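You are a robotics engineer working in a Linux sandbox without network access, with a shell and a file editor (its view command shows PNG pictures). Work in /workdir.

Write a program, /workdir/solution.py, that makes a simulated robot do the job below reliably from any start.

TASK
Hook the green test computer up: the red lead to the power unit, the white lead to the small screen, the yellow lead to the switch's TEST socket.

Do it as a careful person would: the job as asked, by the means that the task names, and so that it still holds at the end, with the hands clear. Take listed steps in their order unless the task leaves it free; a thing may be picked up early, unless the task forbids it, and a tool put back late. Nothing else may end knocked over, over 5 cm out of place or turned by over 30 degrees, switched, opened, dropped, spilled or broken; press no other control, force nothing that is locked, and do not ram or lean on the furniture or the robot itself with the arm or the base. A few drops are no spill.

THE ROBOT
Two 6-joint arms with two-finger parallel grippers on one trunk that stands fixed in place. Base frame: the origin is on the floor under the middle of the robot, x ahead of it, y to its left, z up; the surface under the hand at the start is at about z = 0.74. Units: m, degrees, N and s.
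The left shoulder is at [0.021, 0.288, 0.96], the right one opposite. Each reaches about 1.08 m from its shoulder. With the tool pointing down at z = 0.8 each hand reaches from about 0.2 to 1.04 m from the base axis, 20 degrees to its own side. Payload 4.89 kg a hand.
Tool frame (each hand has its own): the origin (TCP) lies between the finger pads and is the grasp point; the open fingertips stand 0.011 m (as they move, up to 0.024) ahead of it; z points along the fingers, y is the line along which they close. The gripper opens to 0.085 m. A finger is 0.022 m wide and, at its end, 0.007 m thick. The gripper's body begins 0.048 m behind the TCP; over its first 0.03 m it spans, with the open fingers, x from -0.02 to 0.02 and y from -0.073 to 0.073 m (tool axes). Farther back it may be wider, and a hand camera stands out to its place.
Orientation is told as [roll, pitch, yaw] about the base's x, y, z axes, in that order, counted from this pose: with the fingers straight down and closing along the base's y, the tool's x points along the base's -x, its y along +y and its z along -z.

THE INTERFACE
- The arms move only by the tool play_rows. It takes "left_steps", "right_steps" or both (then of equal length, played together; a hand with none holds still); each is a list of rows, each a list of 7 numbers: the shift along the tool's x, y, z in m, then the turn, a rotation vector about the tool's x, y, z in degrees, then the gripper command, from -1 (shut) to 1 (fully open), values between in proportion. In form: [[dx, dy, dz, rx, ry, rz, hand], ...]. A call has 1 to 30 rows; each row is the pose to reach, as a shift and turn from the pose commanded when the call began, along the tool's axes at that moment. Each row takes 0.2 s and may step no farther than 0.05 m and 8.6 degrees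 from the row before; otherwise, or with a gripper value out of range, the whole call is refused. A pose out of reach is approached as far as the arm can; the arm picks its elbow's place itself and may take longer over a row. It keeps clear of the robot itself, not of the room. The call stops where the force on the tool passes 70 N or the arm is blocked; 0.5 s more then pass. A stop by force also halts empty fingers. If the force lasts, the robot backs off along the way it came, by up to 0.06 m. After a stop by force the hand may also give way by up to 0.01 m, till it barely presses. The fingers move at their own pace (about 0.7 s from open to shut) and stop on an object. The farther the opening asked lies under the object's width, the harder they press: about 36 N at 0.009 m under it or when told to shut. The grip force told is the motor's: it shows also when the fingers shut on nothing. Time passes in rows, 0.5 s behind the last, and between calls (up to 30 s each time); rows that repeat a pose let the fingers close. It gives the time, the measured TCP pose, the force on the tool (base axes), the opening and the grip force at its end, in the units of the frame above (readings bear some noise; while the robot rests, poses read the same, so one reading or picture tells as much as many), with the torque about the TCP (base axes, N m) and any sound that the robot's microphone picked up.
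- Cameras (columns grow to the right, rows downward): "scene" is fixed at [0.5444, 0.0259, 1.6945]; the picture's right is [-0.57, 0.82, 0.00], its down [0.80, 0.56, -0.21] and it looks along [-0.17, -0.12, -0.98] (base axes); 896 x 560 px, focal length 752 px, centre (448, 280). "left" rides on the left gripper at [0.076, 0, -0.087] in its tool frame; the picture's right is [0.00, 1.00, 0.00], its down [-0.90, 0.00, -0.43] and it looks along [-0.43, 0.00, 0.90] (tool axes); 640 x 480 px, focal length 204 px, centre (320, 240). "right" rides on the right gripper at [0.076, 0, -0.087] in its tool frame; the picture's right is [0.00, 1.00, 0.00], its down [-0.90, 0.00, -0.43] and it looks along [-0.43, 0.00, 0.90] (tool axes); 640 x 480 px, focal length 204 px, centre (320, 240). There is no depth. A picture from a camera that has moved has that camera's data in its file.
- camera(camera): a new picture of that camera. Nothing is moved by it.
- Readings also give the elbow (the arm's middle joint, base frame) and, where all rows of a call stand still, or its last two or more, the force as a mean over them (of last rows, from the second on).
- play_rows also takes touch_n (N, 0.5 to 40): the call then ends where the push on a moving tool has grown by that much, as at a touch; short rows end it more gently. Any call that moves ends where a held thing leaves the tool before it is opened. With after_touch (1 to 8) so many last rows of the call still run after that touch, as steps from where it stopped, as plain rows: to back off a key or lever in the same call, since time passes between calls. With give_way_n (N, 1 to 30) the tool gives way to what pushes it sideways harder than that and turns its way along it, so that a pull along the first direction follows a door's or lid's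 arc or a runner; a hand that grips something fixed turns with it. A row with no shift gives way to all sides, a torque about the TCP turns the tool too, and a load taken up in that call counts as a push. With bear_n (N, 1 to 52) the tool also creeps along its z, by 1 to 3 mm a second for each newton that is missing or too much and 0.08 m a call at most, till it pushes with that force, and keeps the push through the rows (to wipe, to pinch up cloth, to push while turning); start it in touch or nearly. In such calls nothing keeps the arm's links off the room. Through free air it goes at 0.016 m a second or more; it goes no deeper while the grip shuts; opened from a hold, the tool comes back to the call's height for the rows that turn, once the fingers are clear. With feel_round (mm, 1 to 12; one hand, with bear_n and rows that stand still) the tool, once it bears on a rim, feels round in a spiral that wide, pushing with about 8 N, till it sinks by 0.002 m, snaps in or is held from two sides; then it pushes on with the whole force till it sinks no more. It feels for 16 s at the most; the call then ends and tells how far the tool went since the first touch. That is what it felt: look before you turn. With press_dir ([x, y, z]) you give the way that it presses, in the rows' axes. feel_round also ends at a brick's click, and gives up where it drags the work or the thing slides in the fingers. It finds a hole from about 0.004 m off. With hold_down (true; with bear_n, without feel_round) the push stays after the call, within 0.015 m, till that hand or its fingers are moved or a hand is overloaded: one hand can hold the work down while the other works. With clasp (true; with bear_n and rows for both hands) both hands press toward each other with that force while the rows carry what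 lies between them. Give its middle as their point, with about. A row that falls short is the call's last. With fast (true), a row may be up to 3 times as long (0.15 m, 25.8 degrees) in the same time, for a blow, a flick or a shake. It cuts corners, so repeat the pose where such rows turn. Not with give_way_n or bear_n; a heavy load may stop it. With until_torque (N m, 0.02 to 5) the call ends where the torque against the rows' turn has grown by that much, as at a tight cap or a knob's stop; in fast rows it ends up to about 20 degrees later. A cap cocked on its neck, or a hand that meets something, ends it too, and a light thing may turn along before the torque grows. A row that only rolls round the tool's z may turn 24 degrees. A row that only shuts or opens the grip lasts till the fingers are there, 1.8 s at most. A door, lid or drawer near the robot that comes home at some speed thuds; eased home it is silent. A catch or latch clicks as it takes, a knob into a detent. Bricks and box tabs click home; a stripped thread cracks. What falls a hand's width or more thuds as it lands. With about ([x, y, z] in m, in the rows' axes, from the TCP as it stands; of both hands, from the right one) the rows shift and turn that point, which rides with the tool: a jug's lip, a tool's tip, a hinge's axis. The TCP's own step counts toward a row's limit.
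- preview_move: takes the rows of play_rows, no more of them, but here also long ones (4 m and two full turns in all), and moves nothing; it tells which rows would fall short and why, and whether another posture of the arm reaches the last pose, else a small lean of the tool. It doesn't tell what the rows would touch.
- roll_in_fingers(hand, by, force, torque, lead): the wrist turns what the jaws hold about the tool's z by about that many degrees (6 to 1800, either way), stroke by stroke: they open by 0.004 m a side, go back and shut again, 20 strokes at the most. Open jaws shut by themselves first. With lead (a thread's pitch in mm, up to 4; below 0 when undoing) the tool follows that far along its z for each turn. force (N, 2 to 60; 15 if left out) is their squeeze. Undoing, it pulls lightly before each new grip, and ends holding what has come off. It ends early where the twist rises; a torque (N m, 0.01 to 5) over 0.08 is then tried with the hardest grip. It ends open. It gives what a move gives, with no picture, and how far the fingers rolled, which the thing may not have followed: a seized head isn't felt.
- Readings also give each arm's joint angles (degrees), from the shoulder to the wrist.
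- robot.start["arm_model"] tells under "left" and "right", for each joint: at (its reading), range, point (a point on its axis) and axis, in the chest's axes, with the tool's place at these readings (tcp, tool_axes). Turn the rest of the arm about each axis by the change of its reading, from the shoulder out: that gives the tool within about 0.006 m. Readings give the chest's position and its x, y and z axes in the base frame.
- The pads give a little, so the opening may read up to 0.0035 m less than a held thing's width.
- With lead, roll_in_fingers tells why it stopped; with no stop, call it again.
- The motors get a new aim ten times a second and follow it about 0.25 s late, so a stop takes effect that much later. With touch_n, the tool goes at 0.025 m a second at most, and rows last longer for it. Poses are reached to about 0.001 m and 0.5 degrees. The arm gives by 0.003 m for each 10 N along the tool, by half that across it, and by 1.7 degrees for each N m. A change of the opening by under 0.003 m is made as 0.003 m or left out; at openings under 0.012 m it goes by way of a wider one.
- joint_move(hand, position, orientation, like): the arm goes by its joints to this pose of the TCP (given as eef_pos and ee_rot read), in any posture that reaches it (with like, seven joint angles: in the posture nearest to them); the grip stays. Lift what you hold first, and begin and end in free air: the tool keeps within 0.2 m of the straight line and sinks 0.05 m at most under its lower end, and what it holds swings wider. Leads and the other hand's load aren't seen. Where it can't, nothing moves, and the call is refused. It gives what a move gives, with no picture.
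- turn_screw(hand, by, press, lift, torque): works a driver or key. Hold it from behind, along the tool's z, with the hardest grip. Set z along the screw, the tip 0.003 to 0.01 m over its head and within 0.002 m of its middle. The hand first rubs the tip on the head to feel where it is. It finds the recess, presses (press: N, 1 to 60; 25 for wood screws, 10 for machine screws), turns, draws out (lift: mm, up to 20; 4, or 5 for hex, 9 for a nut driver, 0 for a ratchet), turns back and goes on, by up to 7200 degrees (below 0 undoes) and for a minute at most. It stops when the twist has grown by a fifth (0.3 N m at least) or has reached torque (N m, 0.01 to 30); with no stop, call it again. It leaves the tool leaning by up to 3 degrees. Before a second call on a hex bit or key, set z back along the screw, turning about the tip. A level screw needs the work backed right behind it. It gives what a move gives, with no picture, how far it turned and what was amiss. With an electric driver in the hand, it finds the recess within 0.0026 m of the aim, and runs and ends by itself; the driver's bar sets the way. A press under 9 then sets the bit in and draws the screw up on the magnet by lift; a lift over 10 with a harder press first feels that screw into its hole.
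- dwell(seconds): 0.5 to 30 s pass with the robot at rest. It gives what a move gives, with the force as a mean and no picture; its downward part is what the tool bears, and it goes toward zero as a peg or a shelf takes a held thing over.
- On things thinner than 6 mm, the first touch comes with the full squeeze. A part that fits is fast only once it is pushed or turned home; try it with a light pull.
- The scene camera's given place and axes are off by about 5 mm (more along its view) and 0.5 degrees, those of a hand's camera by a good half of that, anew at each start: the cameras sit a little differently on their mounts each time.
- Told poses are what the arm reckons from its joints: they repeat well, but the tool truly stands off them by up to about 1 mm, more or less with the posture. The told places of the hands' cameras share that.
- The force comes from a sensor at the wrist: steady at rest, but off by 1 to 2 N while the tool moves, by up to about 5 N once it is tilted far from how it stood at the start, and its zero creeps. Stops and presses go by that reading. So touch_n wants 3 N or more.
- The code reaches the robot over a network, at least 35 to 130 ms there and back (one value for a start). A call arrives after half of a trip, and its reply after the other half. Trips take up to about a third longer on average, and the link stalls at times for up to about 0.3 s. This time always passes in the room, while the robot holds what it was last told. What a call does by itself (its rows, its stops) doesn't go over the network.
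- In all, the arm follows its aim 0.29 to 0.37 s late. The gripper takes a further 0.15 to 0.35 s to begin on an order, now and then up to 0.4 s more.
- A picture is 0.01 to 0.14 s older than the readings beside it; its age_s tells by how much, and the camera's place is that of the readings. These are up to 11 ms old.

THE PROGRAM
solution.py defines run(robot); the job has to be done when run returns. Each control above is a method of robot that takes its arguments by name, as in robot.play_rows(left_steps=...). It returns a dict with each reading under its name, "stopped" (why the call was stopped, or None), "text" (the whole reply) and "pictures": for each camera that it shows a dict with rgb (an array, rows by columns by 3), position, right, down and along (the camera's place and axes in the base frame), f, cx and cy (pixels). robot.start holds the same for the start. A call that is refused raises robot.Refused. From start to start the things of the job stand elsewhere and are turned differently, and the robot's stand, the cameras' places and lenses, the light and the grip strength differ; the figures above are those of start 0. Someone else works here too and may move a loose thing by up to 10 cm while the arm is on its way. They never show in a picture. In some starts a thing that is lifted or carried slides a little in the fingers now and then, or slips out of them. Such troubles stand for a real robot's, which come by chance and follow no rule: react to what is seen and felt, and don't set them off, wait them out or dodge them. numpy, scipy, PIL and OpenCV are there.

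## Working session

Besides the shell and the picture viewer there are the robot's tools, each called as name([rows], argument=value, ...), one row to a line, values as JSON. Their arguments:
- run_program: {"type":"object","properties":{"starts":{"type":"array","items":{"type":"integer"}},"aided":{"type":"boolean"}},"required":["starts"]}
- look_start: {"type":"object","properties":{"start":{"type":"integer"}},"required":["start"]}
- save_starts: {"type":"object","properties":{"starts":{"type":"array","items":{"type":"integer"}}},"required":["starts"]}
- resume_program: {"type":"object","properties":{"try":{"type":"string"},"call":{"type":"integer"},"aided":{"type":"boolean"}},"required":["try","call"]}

Start 0 reads:
time: 0.0
left_eef_pos: [0.5908, 0.1225, 1.0996]
left_ee_rot: [-0.1, -0.1, 0.0]
left_ft_force: [0.0, 0.0, 0.0]
left_torque: [0.0, 0.0, 0.0]
left_finger_gap: 0.0853
left_finger_force: 0.1
left_joint angles: [16.5, 13.9, 0.0, 80.6, 94.6, 90.0, 16.5]
left_elbow: [0.156, 0.384, 1.3719]
right_eef_pos: [0.5048, -0.2432, 1.1057]
right_ee_rot: [0.1, 0.0, 0.0]
right_ft_force: [0.0, 0.0, 0.0]
right_torque: [0.0, 0.0, 0.0]
right_finger_gap: 0.0853
right_finger_force: 0.1
right_joint angles: [5.4, -4.2, 0.0, 99.5, 95.3, 89.9, 5.4]
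right_elbow: [0.0279, -0.4159, 1.384]
chest position: [-0.0001, 0.0002, 0.9601]
chest axes: [[1.0, -0.0002, 0.0], [0.0002, 1.0, 0.0], [0.0, 0.0, 1.0]]
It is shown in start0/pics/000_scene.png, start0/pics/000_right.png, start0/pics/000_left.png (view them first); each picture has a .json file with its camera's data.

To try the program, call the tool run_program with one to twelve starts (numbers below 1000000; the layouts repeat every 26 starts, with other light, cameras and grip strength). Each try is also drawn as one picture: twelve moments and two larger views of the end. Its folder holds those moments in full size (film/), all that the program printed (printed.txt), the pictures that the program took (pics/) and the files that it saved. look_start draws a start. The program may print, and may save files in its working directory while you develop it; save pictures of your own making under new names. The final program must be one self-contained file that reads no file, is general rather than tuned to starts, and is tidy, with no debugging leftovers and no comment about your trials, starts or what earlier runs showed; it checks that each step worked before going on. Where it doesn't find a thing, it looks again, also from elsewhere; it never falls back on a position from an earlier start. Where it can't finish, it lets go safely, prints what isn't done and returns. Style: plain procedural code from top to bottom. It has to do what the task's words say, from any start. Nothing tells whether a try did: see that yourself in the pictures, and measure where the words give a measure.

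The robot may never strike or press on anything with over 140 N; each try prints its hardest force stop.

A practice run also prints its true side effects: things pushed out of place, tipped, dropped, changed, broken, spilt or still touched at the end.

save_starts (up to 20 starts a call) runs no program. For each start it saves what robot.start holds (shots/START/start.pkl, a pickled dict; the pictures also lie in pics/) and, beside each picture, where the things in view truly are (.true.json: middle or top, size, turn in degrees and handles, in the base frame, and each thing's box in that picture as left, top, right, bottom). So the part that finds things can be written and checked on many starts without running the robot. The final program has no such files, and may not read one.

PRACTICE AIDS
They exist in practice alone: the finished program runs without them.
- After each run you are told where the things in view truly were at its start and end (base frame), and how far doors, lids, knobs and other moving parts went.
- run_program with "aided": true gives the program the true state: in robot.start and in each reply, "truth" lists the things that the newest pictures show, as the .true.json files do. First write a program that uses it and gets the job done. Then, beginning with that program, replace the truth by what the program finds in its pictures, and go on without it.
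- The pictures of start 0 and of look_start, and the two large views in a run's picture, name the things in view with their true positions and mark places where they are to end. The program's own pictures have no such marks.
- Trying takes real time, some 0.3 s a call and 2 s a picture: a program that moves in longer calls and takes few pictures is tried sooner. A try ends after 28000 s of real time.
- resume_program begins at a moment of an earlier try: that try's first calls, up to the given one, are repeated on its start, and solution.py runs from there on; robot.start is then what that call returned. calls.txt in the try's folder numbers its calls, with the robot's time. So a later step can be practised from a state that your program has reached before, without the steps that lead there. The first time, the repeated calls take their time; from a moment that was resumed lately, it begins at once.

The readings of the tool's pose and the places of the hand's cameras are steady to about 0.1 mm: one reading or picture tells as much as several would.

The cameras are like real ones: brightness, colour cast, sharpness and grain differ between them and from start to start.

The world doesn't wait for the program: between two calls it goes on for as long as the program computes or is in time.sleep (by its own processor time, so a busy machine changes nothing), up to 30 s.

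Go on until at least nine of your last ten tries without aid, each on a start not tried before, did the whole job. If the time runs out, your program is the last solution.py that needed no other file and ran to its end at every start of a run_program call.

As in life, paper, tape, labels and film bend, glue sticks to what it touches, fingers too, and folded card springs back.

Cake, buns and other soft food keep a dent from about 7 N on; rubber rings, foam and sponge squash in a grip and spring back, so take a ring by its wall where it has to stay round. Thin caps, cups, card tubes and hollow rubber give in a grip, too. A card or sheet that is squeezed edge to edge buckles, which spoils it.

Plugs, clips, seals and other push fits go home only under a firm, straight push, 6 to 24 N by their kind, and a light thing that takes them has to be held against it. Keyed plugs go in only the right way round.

```bash
cd /workdir; ls -laR . | head -50; cat start0/pics/*.json; nproc; free -g; python3 -c "import cv2, scipy, numpy; print(cv2.__version__, scipy.__version__, numpy.__version__)"
```

```text
.:
total 16
drwxr-xr-x  4 agent agent 4096 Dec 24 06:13 .
drwxr-xr-x 22 root  root  4096 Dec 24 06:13 ..
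drwxr-xr-x  2 agent agent 4096 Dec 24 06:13 pics
drwxr-xr-x  3 agent agent 4096 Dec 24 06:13 start0

./pics:
total 8
drwxr-xr-x 2 agent agent 4096 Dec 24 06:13 .
drwxr-xr-x 4 agent agent 4096 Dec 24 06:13 ..

./start0:
total 12
drwxr-xr-x 3 agent agent 4096 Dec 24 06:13 .
drwxr-xr-x 4 agent agent 4096 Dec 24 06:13 ..
drwxr-xr-x 2 agent agent 4096 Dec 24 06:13 pics

./start0/pics:
total 1556
drwxr-xr-x 2 agent agent   4096 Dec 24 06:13 .
drwxr-xr-x 3 agent agent   4096 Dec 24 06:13 ..
-rw-r--r-- 1 agent agent    196 Jan  1  1970 000_left.json
-rw-r--r-- 1 agent agent 404737 Jan  1  1970 000_left.png
-rw-r--r-- 1 agent agent    192 Jan  1  1970 000_right.json
-rw-r--r-- 1 agent agent 387240 Jan  1  1970 000_right.png
-rw-r--r-- 1 agent agent    197 Jan  1  1970 000_scene.json
-rw-r--r-- 1 agent agent 776177 Jan  1  1970 000_scene.png
{"position": [0.5142, 0.1225, 1.1863], "right": [-0.0001, 1.0, -0.0007], "down": [0.9026, 0.0004, 0.4305], "along": [0.4305, -0.0005, -0.9026], "f": 203.5, "cx": 320.0, "cy": 240.0, "age_s": 0.12}{"position": [0.4287, -0.2426, 1.1923], "right": [-0.0007, 1.0, 0.0014], "down": [0.9028, 0.0001, 0.43], "along": [0.43, 0.0016, -0.9028], "f": 203.5, "cx": 320.0, "cy": 240.0, "age_s": 0.118}{"position": [0.5444, 0.0259, 1.6945], "right": [-0.572, 0.8202, 0.0], "down": [0.8018, 0.5592, -0.2108], "along": [-0.1729, -0.1206, -0.9775], "f": 752.0, "cx": 448.0, "cy": 280.0, "age_s": 0.098}2
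               total        used        free      shared  buff/cache   available
Mem:               3           0           3           0           0           3
Swap:              0           0           0
4.12.0 1.16.1 2.3.5
```

View /workdir/start0/pics/000_scene.png

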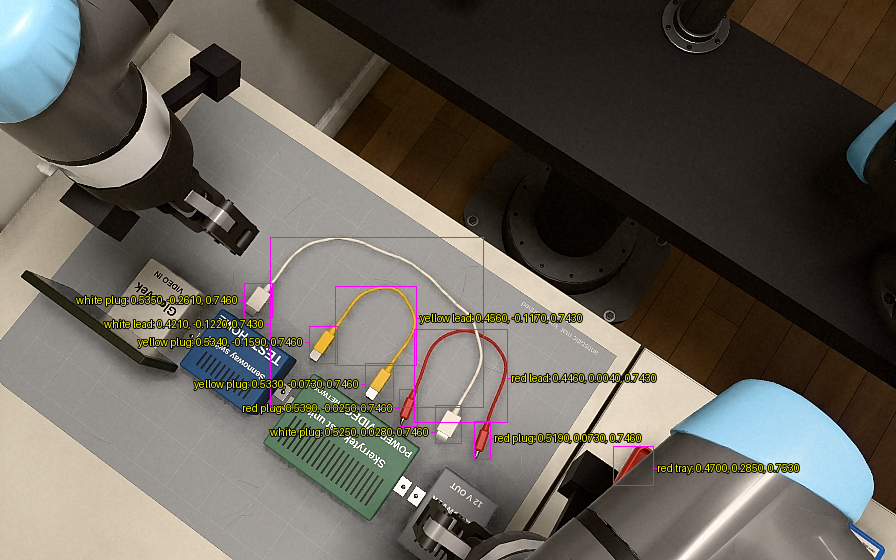

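View /workdir/start0/pics/000_right.png

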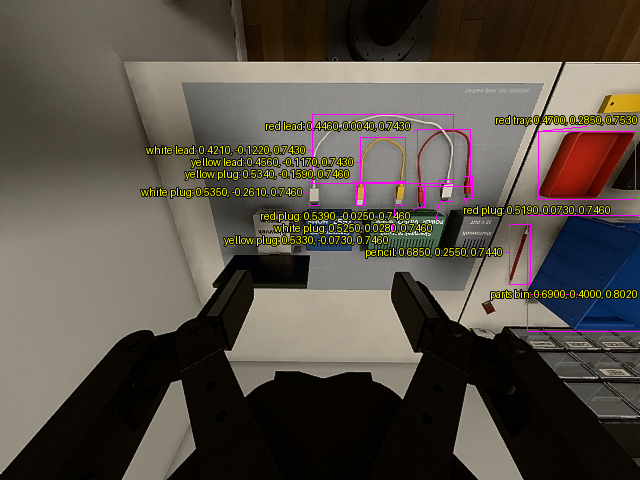

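View /workdir/start0/pics/000_left.png

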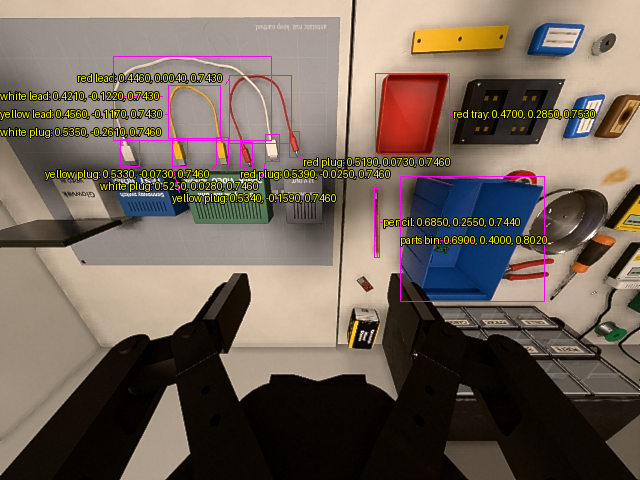

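save_starts(starts=[0,1,2,3,4,5,6,7,8,9,10,11,12])

```text
shots/0: start.pkl, pics/000_scene.true.json, pics/000_right.true.json, pics/000_left.true.json
shots/1: start.pkl, pics/000_scene.true.json, pics/000_right.true.json, pics/000_left.true.json
shots/2: start.pkl, pics/000_scene.true.json, pics/000_right.true.json, pics/000_left.true.json
shots/3: start.pkl, pics/000_scene.true.json, pics/000_right.true.json, pics/000_left.true.json
shots/4: start.pkl, pics/000_scene.true.json, pics/000_right.true.json, pics/000_left.true.json
shots/5: start.pkl, pics/000_scene.true.json, pics/000_right.true.json, pics/000_left.true.json
shots/6: start.pkl, pics/000_scene.true.json, pics/000_right.true.json, pics/000_left.true.json
shots/7: start.pkl, pics/000_scene.true.json, pics/000_right.true.json, pics/000_left.true.json
shots/8: start.pkl, pics/000_scene.true.json, pics/000_right.true.json, pics/000_left.true.json
shots/9: start.pkl, pics/000_scene.true.json, pics/000_right.true.json, pics/000_left.true.json
shots/10: start.pkl, pics/000_scene.true.json, pics/000_right.true.json, pics/000_left.true.json
shots/11: start.pkl, pics/000_scene.true.json, pics/000_right.true.json, pics/000_left.true.json
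shots/12: start.pkl, pics/000_scene.true.json, pics/000_right.true.json, pics/000_left.true.json
```

```bash
cd /workdir; ls -R shots/0; cat shots/0/pics/000_scene.true.json; echo; cat shots/0/pics/000_left.true.json | head -c 1500; python3 -c "
import pickle
d=pickle.load(open('shots/0/start.pkl','rb'))
for k,v in d.items():
    if k=='pictures':
        for c,p in v.items(): print(c,{a:(b.shape if hasattr(b,'shape') else b) for a,b in p.items()})
    else: print(k,v)
"
```

```text
shots/0:
pics
start.pkl

shots/0/pics:
000_left.json
000_left.png
000_left.true.json
000_right.json
000_right.png
000_right.true.json
000_scene.json
000_scene.png
000_scene.true.json
{"time_s": 0.0, "things": [{"name": "red lead", "centre": [0.446, 0.004, 0.743], "corners": [[0.513, -0.031, 0.746], [0.493, 0.066, 0.746], [0.413, 0.037, 0.742], [0.427, -0.035, 0.742]], "top_z": 0.746, "box": [414, 329, 507, 422]}, {"name": "red plug", "centre": [0.519, 0.073, 0.746], "size": [0.012, 0.012, 0.038], "yaw": -75.0, "tilt": 90, "foot_top_z": [0.74, 0.752], "box": [474, 421, 490, 459]}, {"name": "red plug", "centre": [0.539, -0.025, 0.746], "size": [0.012, 0.012, 0.038], "yaw": -77.0, "tilt": 90, "foot_top_z": [0.74, 0.752], "box": [399, 389, 417, 426]}, {"name": "white lead", "centre": [0.421, -0.122, 0.743], "corners": [[0.509, -0.261, 0.746], [0.499, 0.025, 0.746], [0.418, 0.003, 0.746], [0.426, -0.247, 0.742]], "top_z": 0.746, "box": [270, 237, 483, 407]}, {"name": "white plug", "centre": [0.525, 0.028, 0.746], "size": [0.02, 0.012, 0.037], "yaw": -85.0, "tilt": 90, "foot_top_z": [0.74, 0.752], "box": [435, 405, 461, 443]}, {"name": "white plug", "centre": [0.535, -0.261, 0.746], "size": [0.02, 0.012, 0.037], "yaw": -89.0, "tilt": 90, "foot_top_z": [0.74, 0.752], "box": [244, 283, 272, 317]},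 {"name": "yellow lead", "centre": [0.456, -0.117, 0.743], "corners": [[0.506, -0.16, 0.746], [0.504, -0.074, 0.746], [0.436, -0.086, 0.742], [0.43, -0.143, 0.742]], "top_z": 0.746, "box": [335, 286, 416, 365]}, {"name": "yellow plug", "centre": [0.533, -0.073, 0.746], "size": [0.014, 0.013, 0.041], "yaw": -89.0, "tilt": 90, "foot_top_z": [0.74, 0.753], "box": [365, 363, 393, 401]}, {"name": "yellow plug", "centre": [0.534, -0.159, 0.746], "size": [0.014, 0.013, 0.041], "yaw": -89.0, "tilt": 90, "foot_top_z": [0.74, 0.753], "box": [309, 326, 337, 363]}, {"name": "pencil", "centre": [0.685, 0.255, 0.744], "size": [0.172, 0.008, 0.008], "yaw": 8.0, "tilt": 0, "foot_top_z": [0.74, 0.748]}, {"name": "red tray", "centre": [0.47, 0.285, 0.753], "size": [0.105, 0.125, 0.026], "yaw": -90.0, "tilt": 0, "foot_top_z": [0.74, 0.766], "box": [613, 446, 653, 485]}, {"name": "parts bin", "centre": [0.69, 0.4, 0.802], "size": [0.15, 0.235, 0.125], "yaw": -90.0, "tilt": 0, "foot_top_z": [0.74, 0.865], "handles": [[0.576, 0.4, 0.805]]}]}
{"time_s": 0.0, "things": [{"name": "red lead", "centre": [0.446, 0.004, 0.743], "corners": [[0.513, -0.031, 0.746], [0.493, 0.066, 0.746], [0.413, 0.037, 0.742], [0.427, -0.035, 0.742]], "top_z": 0.746, "box": [229, 75, 291, 143]}, {"name": "red plug", "centre": [0.519, 0.073, 0.746], "size": [0.012, 0.012, 0.038], "yaw": -75.0, "tilt": 90, "foot_top_z": [0.74, 0.752], "box": [289, 131, 299, 157]}, {"name": "red plug", "centre": [0.539, -0.025, 0.746], "size": [0.012, 0.012, 0.038], "yaw": -77.0, "tilt": 90, "foot_top_z": [0.74, 0.752], "box": [240, 142, 252, 167]}, {"name": "white lead", "centre": [0.421, -0.122, 0.743], "corners": [[0.509, -0.261, 0.746], [0.499, 0.025, 0.746], [0.418, 0.003, 0.746], [0.426, -0.247, 0.742]], "top_z": 0.746, "box": [113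, 56, 271, 140]}, {"name": "white plug", "centre": [0.525, 0.028, 0.746], "size": [0.02, 0.012, 0.037], "yaw": -85.0, "tilt": 90, "foot_top_z": [0.74, 0.752], "box": [265, 134, 279, 161]}, {"name": "white plug", "centre": [0.535, -0.261, 0.746], "size": [0.02, 0.012, 0.037], "yaw": -89.0, "tilt": 90, "foot_top_z": [0.74, 0.752], "box": [120, 140, 139, 166]}, {"name": "yellow lead", "centre": [0.456, -0.117, 0.743], "corners": [[0.506, -0.16, 0.746], [0.504, -0.074, 0.746], [0.436, -0.086, 0.742], [0.43, -0.143, 0.742]], "top_z": 0.746, "box": [168, 85, 220, 138]}, {"name": "yellow plug", "centre": [0.533, -0.073, 0.746], "size": [0.014, 0.013, 0.041], "yaw": -89.0, "tilt": 90, "foot_top_z": [0.74, 0.753], "box": [216, 137, 22stopped None
text time: 0.0
left_eef_pos: [0.5908, 0.1225, 1.0996]
left_ee_rot: [-0.1, -0.1, 0.0]
left_ft_force: [0.0, 0.0, 0.0]
left_torque: [0.0, 0.0, 0.0]
left_finger_gap: 0.0853
left_finger_force: 0.1
left_joint angles: [16.5, 13.9, 0.0, 80.6, 94.6, 90.0, 16.5]
left_elbow: [0.156, 0.384, 1.3719]
right_eef_pos: [0.5048, -0.2432, 1.1057]
right_ee_rot: [0.1, 0.0, 0.0]
right_ft_force: [0.0, 0.0, 0.0]
right_torque: [0.0, 0.0, 0.0]
right_finger_gap: 0.0853
right_finger_force: 0.1
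right_joint angles: [5.4, -4.2, 0.0, 99.5, 95.3, 89.9, 5.4]
right_elbow: [0.0279, -0.4159, 1.384]
chest position: [-0.0001, 0.0002, 0.9601]
chest axes: [[1.0, -0.0002, 0.0], [0.0002, 1.0, 0.0], [0.0, 0.0, 1.0]]
time 0.0
left_eef_pos [0.5908, 0.1225, 1.0996]
left_ee_rot [-0.1, -0.1, 0.0]
left_ft_force [0.0, 0.0, 0.0]
left_torque [0.0, 0.0, 0.0]
left_finger_gap 0.0853
left_finger_force 0.1
left_joint angles [16.5, 13.9, 0.0, 80.6, 94.6, 90.0, 16.5]
left_elbow [0.156, 0.384, 1.3719]
right_eef_pos [0.5048, -0.2432, 1.1057]
right_ee_rot [0.1, 0.0, 0.0]
right_ft_force [0.0, 0.0, 0.0]
right_torque [0.0, 0.0, 0.0]
right_finger_gap 0.0853
right_finger_force 0.1
right_joint angles [5.4, -4.2, 0.0, 99.5, 95.3, 89.9, 5.4]
right_elbow [0.0279, -0.4159, 1.384]
chest position [-0.0001, 0.0002, 0.9601]
chest axes [[1.0, -0.0002, 0.0], [0.0002, 1.0, 0.0], [0.0, 0.0, 1.0]]
scene {'position': (3,), 'right': (3,), 'down': (3,), 'along': (3,), 'f': 752.0, 'cx': 448.0, 'cy': 280.0, 'age_s': 0.098, 'rgb': (560, 896, 3)}
right {'position': (3,), 'right': (3,), 'down': (3,), 'along': (3,), 'f': 203.5, 'cx': 320.0, 'cy': 240.0, 'age_s': 0.118, 'rgb': (480, 640, 3)}
left {'position': (3,), 'right': (3,), 'down': (3,), 'along': (3,), 'f': 203.5, 'cx': 320.0, 'cy': 240.0, 'age_s': 0.12, 'rgb': (480, 640, 3)}
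arm_model {'left': {'at': [16.53, 13.93, 0.0, 80.59, 94.6, 89.95, 16.5], 'range': [[-170.0, 170.0], [-95.0, 112.0], [0.0, 0.0], [2.0, 164.0], [-66.0, 273.0], [-170.0, 170.0], [-175.0, 175.0]], 'point': [[0.06, 0.42, 0.0], [0.0207, 0.2877, 0.0], [0.0207, 0.2877, 0.0], [0.1561, 0.3842, 0.4125], [0.5307, 0.273, 0.3816], [0.4946, 0.1512, 0.3816], [0.5906, 0.1226, 0.2818]], 'axis': [[0.0, 0.0, -1.0], [0.2846, 0.9587, 0.0], [0.0, 0.0, 0.0], [0.2846, 0.9587, 0.0], [-0.2846, -0.9587, 0.0], [0.9587, -0.2846, 0.0014], [-0.0011, 0.0012, 1.0]], 'slides': [False, False, False, False, False, False, False], 'tcp': [0.5907, 0.1225, 0.1397], 'tool_axes': [[-1.0, 0.0007, -0.0011], [0.0007, 1.0, -0.0012], [0.0011, -0.0012, -1.0]]}, 'right': {'at': [5.39, -4.18, 0.0, 99.48, 95.33, 89.94, 5.39], 'range': [[-170.0, 170.0], [-95.0, 112.0], [0.0, 0.0], [2.0, 164.0], [-66.0, 273.0], [-170.0, 170.0], [-175.0, 175.0]], 'point': [[0.06, -0.42, 0.0], [0.047, -0.2826, 0.0], [0.047, -0.2826, 0.0], [0.0285, -0.4159, 0.4239], [0.4171, -0.3793, 0.3877], [0.4051, -0.2528, 0.3877], [0.5048, -0.2433, 0.2878]], 'axis': [[0.0, 0.0, 1.0], [-0.094, 0.9956, 0.0], [0.0, 0.0, 0.0], [-0.094, 0.9956, 0.0], [0.094, -0.9956, 0.0], [-0.9956, -0.094, -0.0007], [0.0006, 0.0011, -1.0]], 'slides': [False, False, False, False, False, False, False], 'tcp': [0.5048, -0.2432, 0.1457], 'tool_axes': [[-1.0, 0.0, -0.0006], [0.0, 1.0, 0.0011], [0.0006, 0.0011, -1.0]]}}
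```

save_starts(starts=[13,14,15,16,17,18,19,20,21,22,23,24,25])

```text
shots/13: start.pkl, pics/000_scene.true.json, pics/000_right.true.json, pics/000_left.true.json
shots/14: start.pkl, pics/000_scene.true.json, pics/000_right.true.json, pics/000_left.true.json
shots/15: start.pkl, pics/000_scene.true.json, pics/000_right.true.json, pics/000_left.true.json
shots/16: start.pkl, pics/000_scene.true.json, pics/000_right.true.json, pics/000_left.true.json
shots/17: start.pkl, pics/000_scene.true.json, pics/000_right.true.json, pics/000_left.true.json
shots/18: start.pkl, pics/000_scene.true.json, pics/000_right.true.json, pics/000_left.true.json
shots/19: start.pkl, pics/000_scene.true.json, pics/000_right.true.json, pics/000_left.true.json
shots/20: start.pkl, pics/000_scene.true.json, pics/000_right.true.json, pics/000_left.true.json
shots/21: start.pkl, pics/000_scene.true.json, pics/000_right.true.json, pics/000_left.true.json
shots/22: start.pkl, pics/000_scene.true.json, pics/000_right.true.json, pics/000_left.true.json
shots/23: start.pkl, pics/000_scene.true.json, pics/000_right.true.json, pics/000_left.true.json
shots/24: start.pkl, pics/000_scene.true.json, pics/000_right.true.json, pics/000_left.true.json
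shots/25: start.pkl, pics/000_scene.true.json, pics/000_right.true.json, pics/000_left.true.json
```

```bash
cd /workdir; mkdir -p tmp; cat > tmp/mont.py <<'E'
import pickle, numpy as np, cv2, json
from PIL import Image
for k,rng in enumerate([range(0,9),range(9,18),range(18,26)]):
    ims=[]
    for s in rng:
        d=pickle.load(open(f'shots/{s}/start.pkl','rb'))
        im=cv2.resize(d['pictures']['scene']['rgb'],(640,400),interpolation=cv2.INTER_AREA).copy()
        cv2.putText(im,str(s),(5,25),0,0.9,(255,255,0),2)
        ims.append(im)
    while len(ims)<9: ims.append(np.zeros_like(ims[0]))
    Image.fromarray(np.vstack([np.hstack(ims[i*3:i*3+3]) for i in range(3)])).save(f'tmp/m{k}.png')
for s in range(26):
    d=pickle.load(open(f'shots/{s}/start.pkl','rb'))
    T={}
    print(s,d['left_eef_pos'],d['left_ee_rot'],d['right_eef_pos'],d['right_ee_rot'],d['pictures']['scene']['position'],d['pictures']['scene']['f'],d['pictures']['left']['f'],d['pictures']['right']['f'])
    for c in ['scene','left','right']:
        for t in json.load(open(f'shots/{s}/pics/000_{c}.true.json'))['things']:
            T[(t['name'],tuple(t['centre']))]=t
    print('    ',[(n[0][0],n[1],T[n]['yaw']) for n in T if 'plug' in n[0]])
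    print('    ',[n[0] for n in T if 'plug' not in n[0] and 'lead' not in n[0]])
E
python3 tmp/mont.py
```

```text
0 [0.5908, 0.1225, 1.0996] [-0.1, -0.1, 0.0] [0.5048, -0.2432, 1.1057] [0.1, 0.0, 0.0] [0.5444 0.0259 1.6945] 752.0 203.5 203.5
     [('r', (0.519, 0.073, 0.746), -75.0), ('r', (0.539, -0.025, 0.746), -77.0), ('w', (0.525, 0.028, 0.746), -85.0), ('w', (0.535, -0.261, 0.746), -89.0), ('y', (0.533, -0.073, 0.746), -89.0), ('y', (0.534, -0.159, 0.746), -89.0)]
     ['pencil', 'red tray', 'parts bin']
1 [0.5884, 0.1627, 1.0922] [0.0, 0.0, 0.0] [0.5088, -0.2349, 1.1001] [0.0, 0.0, 0.0] [ 6.4710e-01 -8.0000e-04  1.7048e+00] 769.3 203.5 203.5
     [('r', (0.739, 0.111, 0.746), -83.0), ('r', (0.751, 0.012, 0.746), -83.0), ('w', (0.751, -0.08, 0.746), -92.0), ('w', (0.74, -0.368, 0.746), -92.0), ('y', (0.687, -0.037, 0.746), -101.0), ('y', (0.67, -0.121, 0.747), -102.0)]
     ['red tray', 'yellow clamp bar']
2 [0.5301, 0.1811, 1.068] [0.0, 0.0, -0.1] [0.5539, -0.2781, 1.0454] [0.0, 0.1, 0.0] [0.4848 0.6157 1.2297] 769.3 203.5 203.5
     [('r', (0.754, 0.007, 0.746), -69.0), ('r', (0.79, -0.086, 0.746), -69.0), ('w', (0.696, -0.006, 0.746), -107.0), ('w', (0.614, -0.283, 0.746), -106.0), ('y', (0.753, -0.206, 0.746), -107.0), ('y', (0.728, -0.288, 0.746), -107.0)]
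     ['yellow clamp bar', 'red tray', 'blue battery', 'battery unit case']
3 [0.5984, 0.1551, 1.0805] [0.0, -0.1, 0.0] [0.6431, -0.4195, 1.0361] [0.0, 0.0, 0.0] [0.2485 0.5372 1.0487] 769.3 203.5 203.5
     [('r', (0.738, 0.063, 0.746), -85.0), ('r', (0.746, -0.037, 0.746), -85.0), ('w', (0.676, 0.036, 0.746), -111.0), ('w', (0.573, -0.234, 0.746), -111.0), ('y', (0.69, -0.09, 0.746), -68.0), ('y', (0.722, -0.17, 0.746), -68.0)]
     ['red tray', 'yellow clamp bar']
4 [0.5541, 0.0841, 1.0013] [0.0, 0.0, -0.1] [0.5707, -0.281, 1.0416] [0.0, 0.1, 0.1] [0.2151 0.5936 1.1474] 769.3 203.5 203.5
     [('r', (0.524, 0.022, 0.746), -82.0), ('r', (0.538, -0.077, 0.746), -82.0), ('w', (0.462, 0.051, 0.746), -110.0), ('w', (0.362, -0.22, 0.746), -110.0), ('y', (0.525, -0.174, 0.746), -84.0), ('y', (0.534, -0.259, 0.746), -84.0)]
     ['pencil', 'red tray', 'parts bin', 'yellow clamp bar', 'used adapter board']
5 [0.5162, 0.2181, 1.0709] [0.0, 0.1, 0.0] [0.5035, -0.2463, 1.0427] [0.0, 0.0, 0.0] [ 0.6534 -0.3056  1.7175] 769.3 203.5 203.5
     [('r', (0.774, 0.061, 0.746), -64.0), ('r', (0.818, -0.029, 0.746), -64.0), ('w', (0.762, -0.043, 0.746), -86.0), ('w', (0.784, -0.33, 0.746), -86.0), ('y', (0.799, -0.101, 0.746), -101.0), ('y', (0.783, -0.185, 0.746), -101.0)]
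     ['yellow clamp bar', 'red tray']
6 [0.5774, 0.1934, 1.037] [0.0, 0.0, 0.0] [0.617, -0.3739, 1.0468] [-0.1, -0.1, 0.0] [0.3554 0.6019 1.2126] 769.3 203.5 203.5
     [('r', (0.706, 0.063, 0.746), -116.0), ('r', (0.661, -0.027, 0.746), -116.0), ('w', (0.684, -0.07, 0.746), -100.0), ('w', (0.635, -0.354, 0.746), -100.0), ('y', (0.737, -0.145, 0.746), -115.0), ('y', (0.7, -0.223, 0.746), -115.0)]
     ['red tray', 'yellow clamp bar', 'battery unit case', 'blue battery', 'pencil']
7 [0.5898, 0.1319, 1.069] [0.0, 0.0, 0.0] [0.5969, -0.3093, 1.0809] [0.0, 0.0, -0.1] [0.4211 0.5913 1.1193] 769.3 203.5 203.5
     [('r', (0.79, 0.026, 0.746), -70.0), ('r', (0.824, -0.068, 0.746), -70.0), ('w', (0.67, -0.081, 0.746), -73.0), ('w', (0.757, -0.356, 0.746), -73.0), ('y', (0.837, -0.227, 0.746), -98.0), ('y', (0.825, -0.312, 0.746), -98.0)]
     ['yellow clamp bar', 'red tray']
8 [0.5459, 0.1272, 1.0893] [0.0, 0.0, 0.0] [0.5766, -0.322, 1.079] [-0.1, 0.1, 0.0] [0.4263 0.5682 1.1781] 761.8 203.5 203.5
     [('r', (0.833, 0.096, 0.746), -110.0), ('r', (0.799, 0.002, 0.746), -112.0), ('w', (0.725, 0.013, 0.746), -79.0), ('w', (0.785, -0.268, 0.746), -78.0), ('y', (0.828, -0.136, 0.746), -119.0), ('y', (0.786, -0.211, 0.746), -119.0)]
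     ['yellow clamp bar', 'red tray']
9 [0.5517, 0.097, 1.0129] [0.0, 0.0, 0.0] [0.5889, -0.3603, 1.0257] [0.0, -0.1, 0.0] [0.3276 0.5239 1.046 ] 744.9 203.5 203.5
     [('r', (0.735, 0.049, 0.746), -123.0), ('r', (0.68, -0.035, 0.746), -123.0), ('w', (0.763, -0.131, 0.746), -94.0), ('w', (0.743, -0.418, 0.746), -94.0), ('y', (0.793, -0.19, 0.746), -121.0), ('y', (0.749, -0.263, 0.746), -121.0)]
     ['yellow clamp bar', 'red tray', 'battery unit case', 'blue battery']
10 [0.6304, 0.208, 1.02] [0.0, 0.0, 0.0] [0.5067, -0.3184, 1.0221] [0.0, 0.0, 0.0] [0.3963 0.642  1.1691] 769.3 203.5 203.5
     [('r', (0.683, 0.097, 0.746), -60.0), ('r', (0.734, -0.013, 0.746), -74.0), ('w', (0.755, 0.024, 0.746), -129.0), ('w', (0.605, -0.218, 0.746), -135.0), ('y', (0.798, -0.144, 0.746), -112.0), ('y', (0.765, -0.223, 0.746), -112.0)]
     ['red tray', 'yellow clamp bar', 'battery unit case', 'blue battery', 'pencil', 'parts bin']
11 [0.6825, 0.2529, 1.0413] [0.0, 0.0, 0.0] [0.6192, -0.371, 1.0105] [-0.1, -0.1, 0.0] [0.9607 0.0114 1.7051] 734.5 203.5 203.5
     [('r', (0.787, 0.081, 0.746), -70.0), ('r', (0.819, -0.013, 0.746), -71.0), ('w', (0.839, 0.032, 0.746), -105.0), ('w', (0.783, -0.248, 0.746), -111.0), ('y', (0.815, -0.087, 0.746), -75.0), ('y', (0.838, -0.17, 0.746), -75.0)]
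     ['red tray', 'yellow clamp bar', 'battery unit case', 'blue battery', 'pencil', 'parts bin']
12 [0.6334, 0.1899, 1.0211] [0.0, 0.1, 0.0] [0.543, -0.2397, 1.0427] [-0.1, -0.1, -0.1] [0.4676 0.6434 1.1183] 769.3 203.5 203.5
     [('r', (0.705, 0.053, 0.746), -64.0), ('r', (0.749, -0.037, 0.746), -64.0), ('w', (0.806, -0.082, 0.746), -87.0), ('w', (0.813, -0.368, 0.746), -90.0), ('y', (0.792, -0.139, 0.746), -92.0), ('y', (0.785, -0.224, 0.746), -92.0)]
     ['yellow clamp bar', 'red tray', 'battery unit case', 'blue battery', 'pencil']
13 [0.5938, 0.2245, 1.1046] [0.0, 0.0, 0.0] [0.6213, -0.4021, 1.0928] [-0.2, 0.1, 0.0] [0.3359 0.6176 1.1251] 769.3 203.5 203.5
     [('r', (0.798, 0.101, 0.746), -93.0), ('r', (0.792, 0.002, 0.746), -93.0), ('w', (0.79, -0.051, 0.746), -109.0), ('w', (0.695, -0.323, 0.746), -109.0), ('y', (0.787, -0.144, 0.746), -105.0), ('y', (0.764, -0.227, 0.746), -105.0)]
     ['yellow clamp bar', 'red tray']
14 [0.5483, 0.1161, 1.0855] [0.0, 0.0, 0.0] [0.6127, -0.4035, 1.0593] [0.0, -0.1, 0.0] [0.2753 0.4899 1.1315] 769.3 203.5 203.5
     [('r', (0.739, -0.012, 0.746), -101.0), ('r', (0.72, -0.111, 0.746), -101.0), ('w', (0.722, -0.172, 0.746), -87.0), ('w', (0.736, -0.46, 0.746), -87.0), ('y', (0.749, -0.218, 0.746), -86.0), ('y', (0.755, -0.304, 0.746), -86.0)]
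     ['yellow clamp bar', 'red tray', 'battery unit case', 'blue battery']
15 [0.5472, 0.122, 1.0885] [0.0, 0.1, -0.2] [0.559, -0.2872, 1.0824] [0.0, 0.0, 0.0] [0.6225 0.5866 1.2407] 769.3 203.5 203.5
     [('r', (0.76, 0.018, 0.746), -99.0), ('r', (0.745, -0.082, 0.746), -99.0), ('w', (0.815, -0.022, 0.746), -92.0), ('w', (0.803, -0.31, 0.746), -92.0), ('y', (0.805, -0.077, 0.746), -104.0), ('y', (0.784, -0.161, 0.746), -104.0)]
     ['yellow clamp bar', 'red tray']
16 [0.541, 0.1469, 1.0963] [0.0, -0.1, 0.0] [0.5107, -0.2311, 1.0778] [0.0, 0.0, -0.1] [ 0.6007 -0.1978  1.712 ] 769.3 203.5 203.5
     [('r', (0.779, 0.093, 0.746), -107.0), ('r', (0.75, -0.002, 0.746), -107.0), ('w', (0.821, 0.027, 0.746), -85.0), ('w', (0.834, -0.26, 0.746), -87.0), ('y', (0.773, -0.137, 0.746), -89.0), ('y', (0.773, -0.223, 0.747), -90.0)]
     ['yellow clamp bar', 'red tray']
17 [0.657, 0.2248, 1.0095] [0.0, 0.0, 0.0] [0.5848, -0.3497, 1.0944] [0.0, 0.0, 0.0] [ 0.9947 -0.1016  1.7645] 748.9 203.5 203.5
     [('r', (0.783, 0.064, 0.746), -64.0), ('r', (0.827, -0.026, 0.746), -64.0), ('w', (0.853, -0.15, 0.746), -79.0), ('w', (0.907, -0.433, 0.746), -79.0), ('y', (0.766, -0.036, 0.747), -71.0), ('y', (0.794, -0.118, 0.746), -71.0)]
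     ['red tray', 'yellow clamp bar', 'battery unit case', 'blue battery', 'pencil', 'parts bin']
18 [0.5539, 0.0842, 1.0896] [0.0, 0.0, -0.1] [0.5893, -0.4788, 1.034] [-0.1, 0.1, 0.1] [0.3806 0.5256 1.135 ] 769.3 203.5 203.5
     [('r', (0.654, -0.046, 0.746), -113.0), ('r', (0.614, -0.137, 0.746), -113.0), ('w', (0.684, -0.163, 0.746), -82.0), ('w', (0.726, -0.448, 0.746), -82.0), ('y', (0.689, -0.205, 0.746), -77.0), ('y', (0.709, -0.288, 0.746), -77.0)]
     ['red tray', 'yellow clamp bar', 'battery unit case']
19 [0.6211, 0.2127, 1.017] [0.0, 0.0, 0.0] [0.6589, -0.3958, 1.0207] [-0.1, 0.0, 0.0] [ 0.7239 -0.338   1.7183] 757.1 203.5 203.5
     [('r', (0.756, 0.052, 0.746), -80.0), ('r', (0.773, -0.046, 0.746), -80.0), ('w', (0.773, -0.097, 0.746), -100.0), ('w', (0.726, -0.381, 0.746), -99.0), ('y', (0.801, -0.204, 0.746), -100.0), ('y', (0.786, -0.289, 0.746), -100.0)]
     ['yellow clamp bar', 'red tray', 'battery unit case', 'blue battery']
20 [0.6098, 0.1926, 1.0704] [0.0, 0.0, 0.0] [0.6685, -0.3416, 1.008] [0.0, 0.0, 0.0] [0.5956 0.6892 1.0836] 769.3 203.5 203.5
     [('r', (0.774, 0.087, 0.746), -85.0), ('r', (0.783, -0.013, 0.746), -85.0), ('w', (0.835, 0.036, 0.746), -107.0), ('w', (0.75, -0.239, 0.746), -107.0), ('y', (0.804, -0.1, 0.746), -67.0), ('y', (0.838, -0.18, 0.746), -67.0)]
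     ['yellow clamp bar', 'red tray', 'battery unit case']
21 [0.5467, 0.1226, 1.0785] [0.0, 0.1, 0.0] [0.5177, -0.3131, 1.0046] [-0.1, 0.0, 0.0] [ 0.7142 -0.0368  1.7034] 769.3 203.5 203.5
     [('r', (0.806, 0.11, 0.746), -103.0), ('r', (0.784, 0.013, 0.746), -103.0), ('w', (0.735, -0.07, 0.746), -78.0), ('w', (0.797, -0.351, 0.746), -78.0), ('y', (0.75, -0.12, 0.746), -68.0), ('y', (0.782, -0.199, 0.746), -68.0)]
     ['yellow clamp bar', 'red tray']
22 [0.5498, 0.1096, 1.0591] [0.0, 0.0, 0.0] [0.57, -0.379, 1.0158] [-0.2, 0.1, 0.0] [ 0.6107 -0.1351  1.7045] 769.3 203.5 203.5
     [('r', (0.782, 0.093, 0.746), -106.0), ('r', (0.754, -0.003, 0.746), -106.0), ('w', (0.706, -0.056, 0.746), -72.0), ('w', (0.795, -0.33, 0.746), -72.0), ('y', (0.752, -0.148, 0.746), -72.0), ('y', (0.779, -0.23, 0.746), -72.0)]
     ['red tray', 'yellow clamp bar']
23 [0.5467, 0.1234, 1.0553] [0.0, 0.0, 0.0] [0.5099, -0.3383, 1.0693] [-0.1, -0.1, 0.0] [ 0.8376 -0.0045  1.6583] 728.3 203.5 203.5
     [('r', (0.692, 0.102, 0.746), -75.0), ('r', (0.718, 0.005, 0.746), -75.0), ('w', (0.679, -0.054, 0.746), -97.0), ('w', (0.642, -0.339, 0.746), -97.0), ('y', (0.673, -0.101, 0.746), -112.0), ('y', (0.642, -0.181, 0.746), -112.0)]
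     ['red tray', 'yellow clamp bar']
24 [0.5438, 0.1366, 1.0674] [0.0, 0.0, 0.0] [0.5189, -0.3394, 1.0814] [0.0, 0.0, 0.0] [0.0706 0.4497 1.2264] 769.3 203.5 203.5
     [('r', (0.518, 0.074, 0.746), -67.0), ('r', (0.556, -0.019, 0.746), -67.0), ('w', (0.648, 0.036, 0.746), -113.0), ('w', (0.537, -0.229, 0.746), -113.0), ('y', (0.643, -0.074, 0.746), -95.0), ('y', (0.636, -0.16, 0.746), -95.0)]
     ['red tray', 'yellow clamp bar', 'pencil']
25 [0.5173, 0.2155, 1.1023] [0.0, 0.0, -0.1] [0.4978, -0.3348, 1.0716] [0.0, 0.0, 0.0] [0.4082 0.6466 1.2269] 769.3 203.5 203.5
     [('r', (0.76, 0.075, 0.746), -81.0), ('r', (0.776, -0.024, 0.746), -81.0), ('w', (0.778, -0.065, 0.746), -108.0), ('w', (0.69, -0.339, 0.746), -108.0), ('y', (0.759, -0.144, 0.746), -59.0), ('y', (0.804, -0.218, 0.746), -59.0)]
     ['yellow clamp bar', 'red tray']
```

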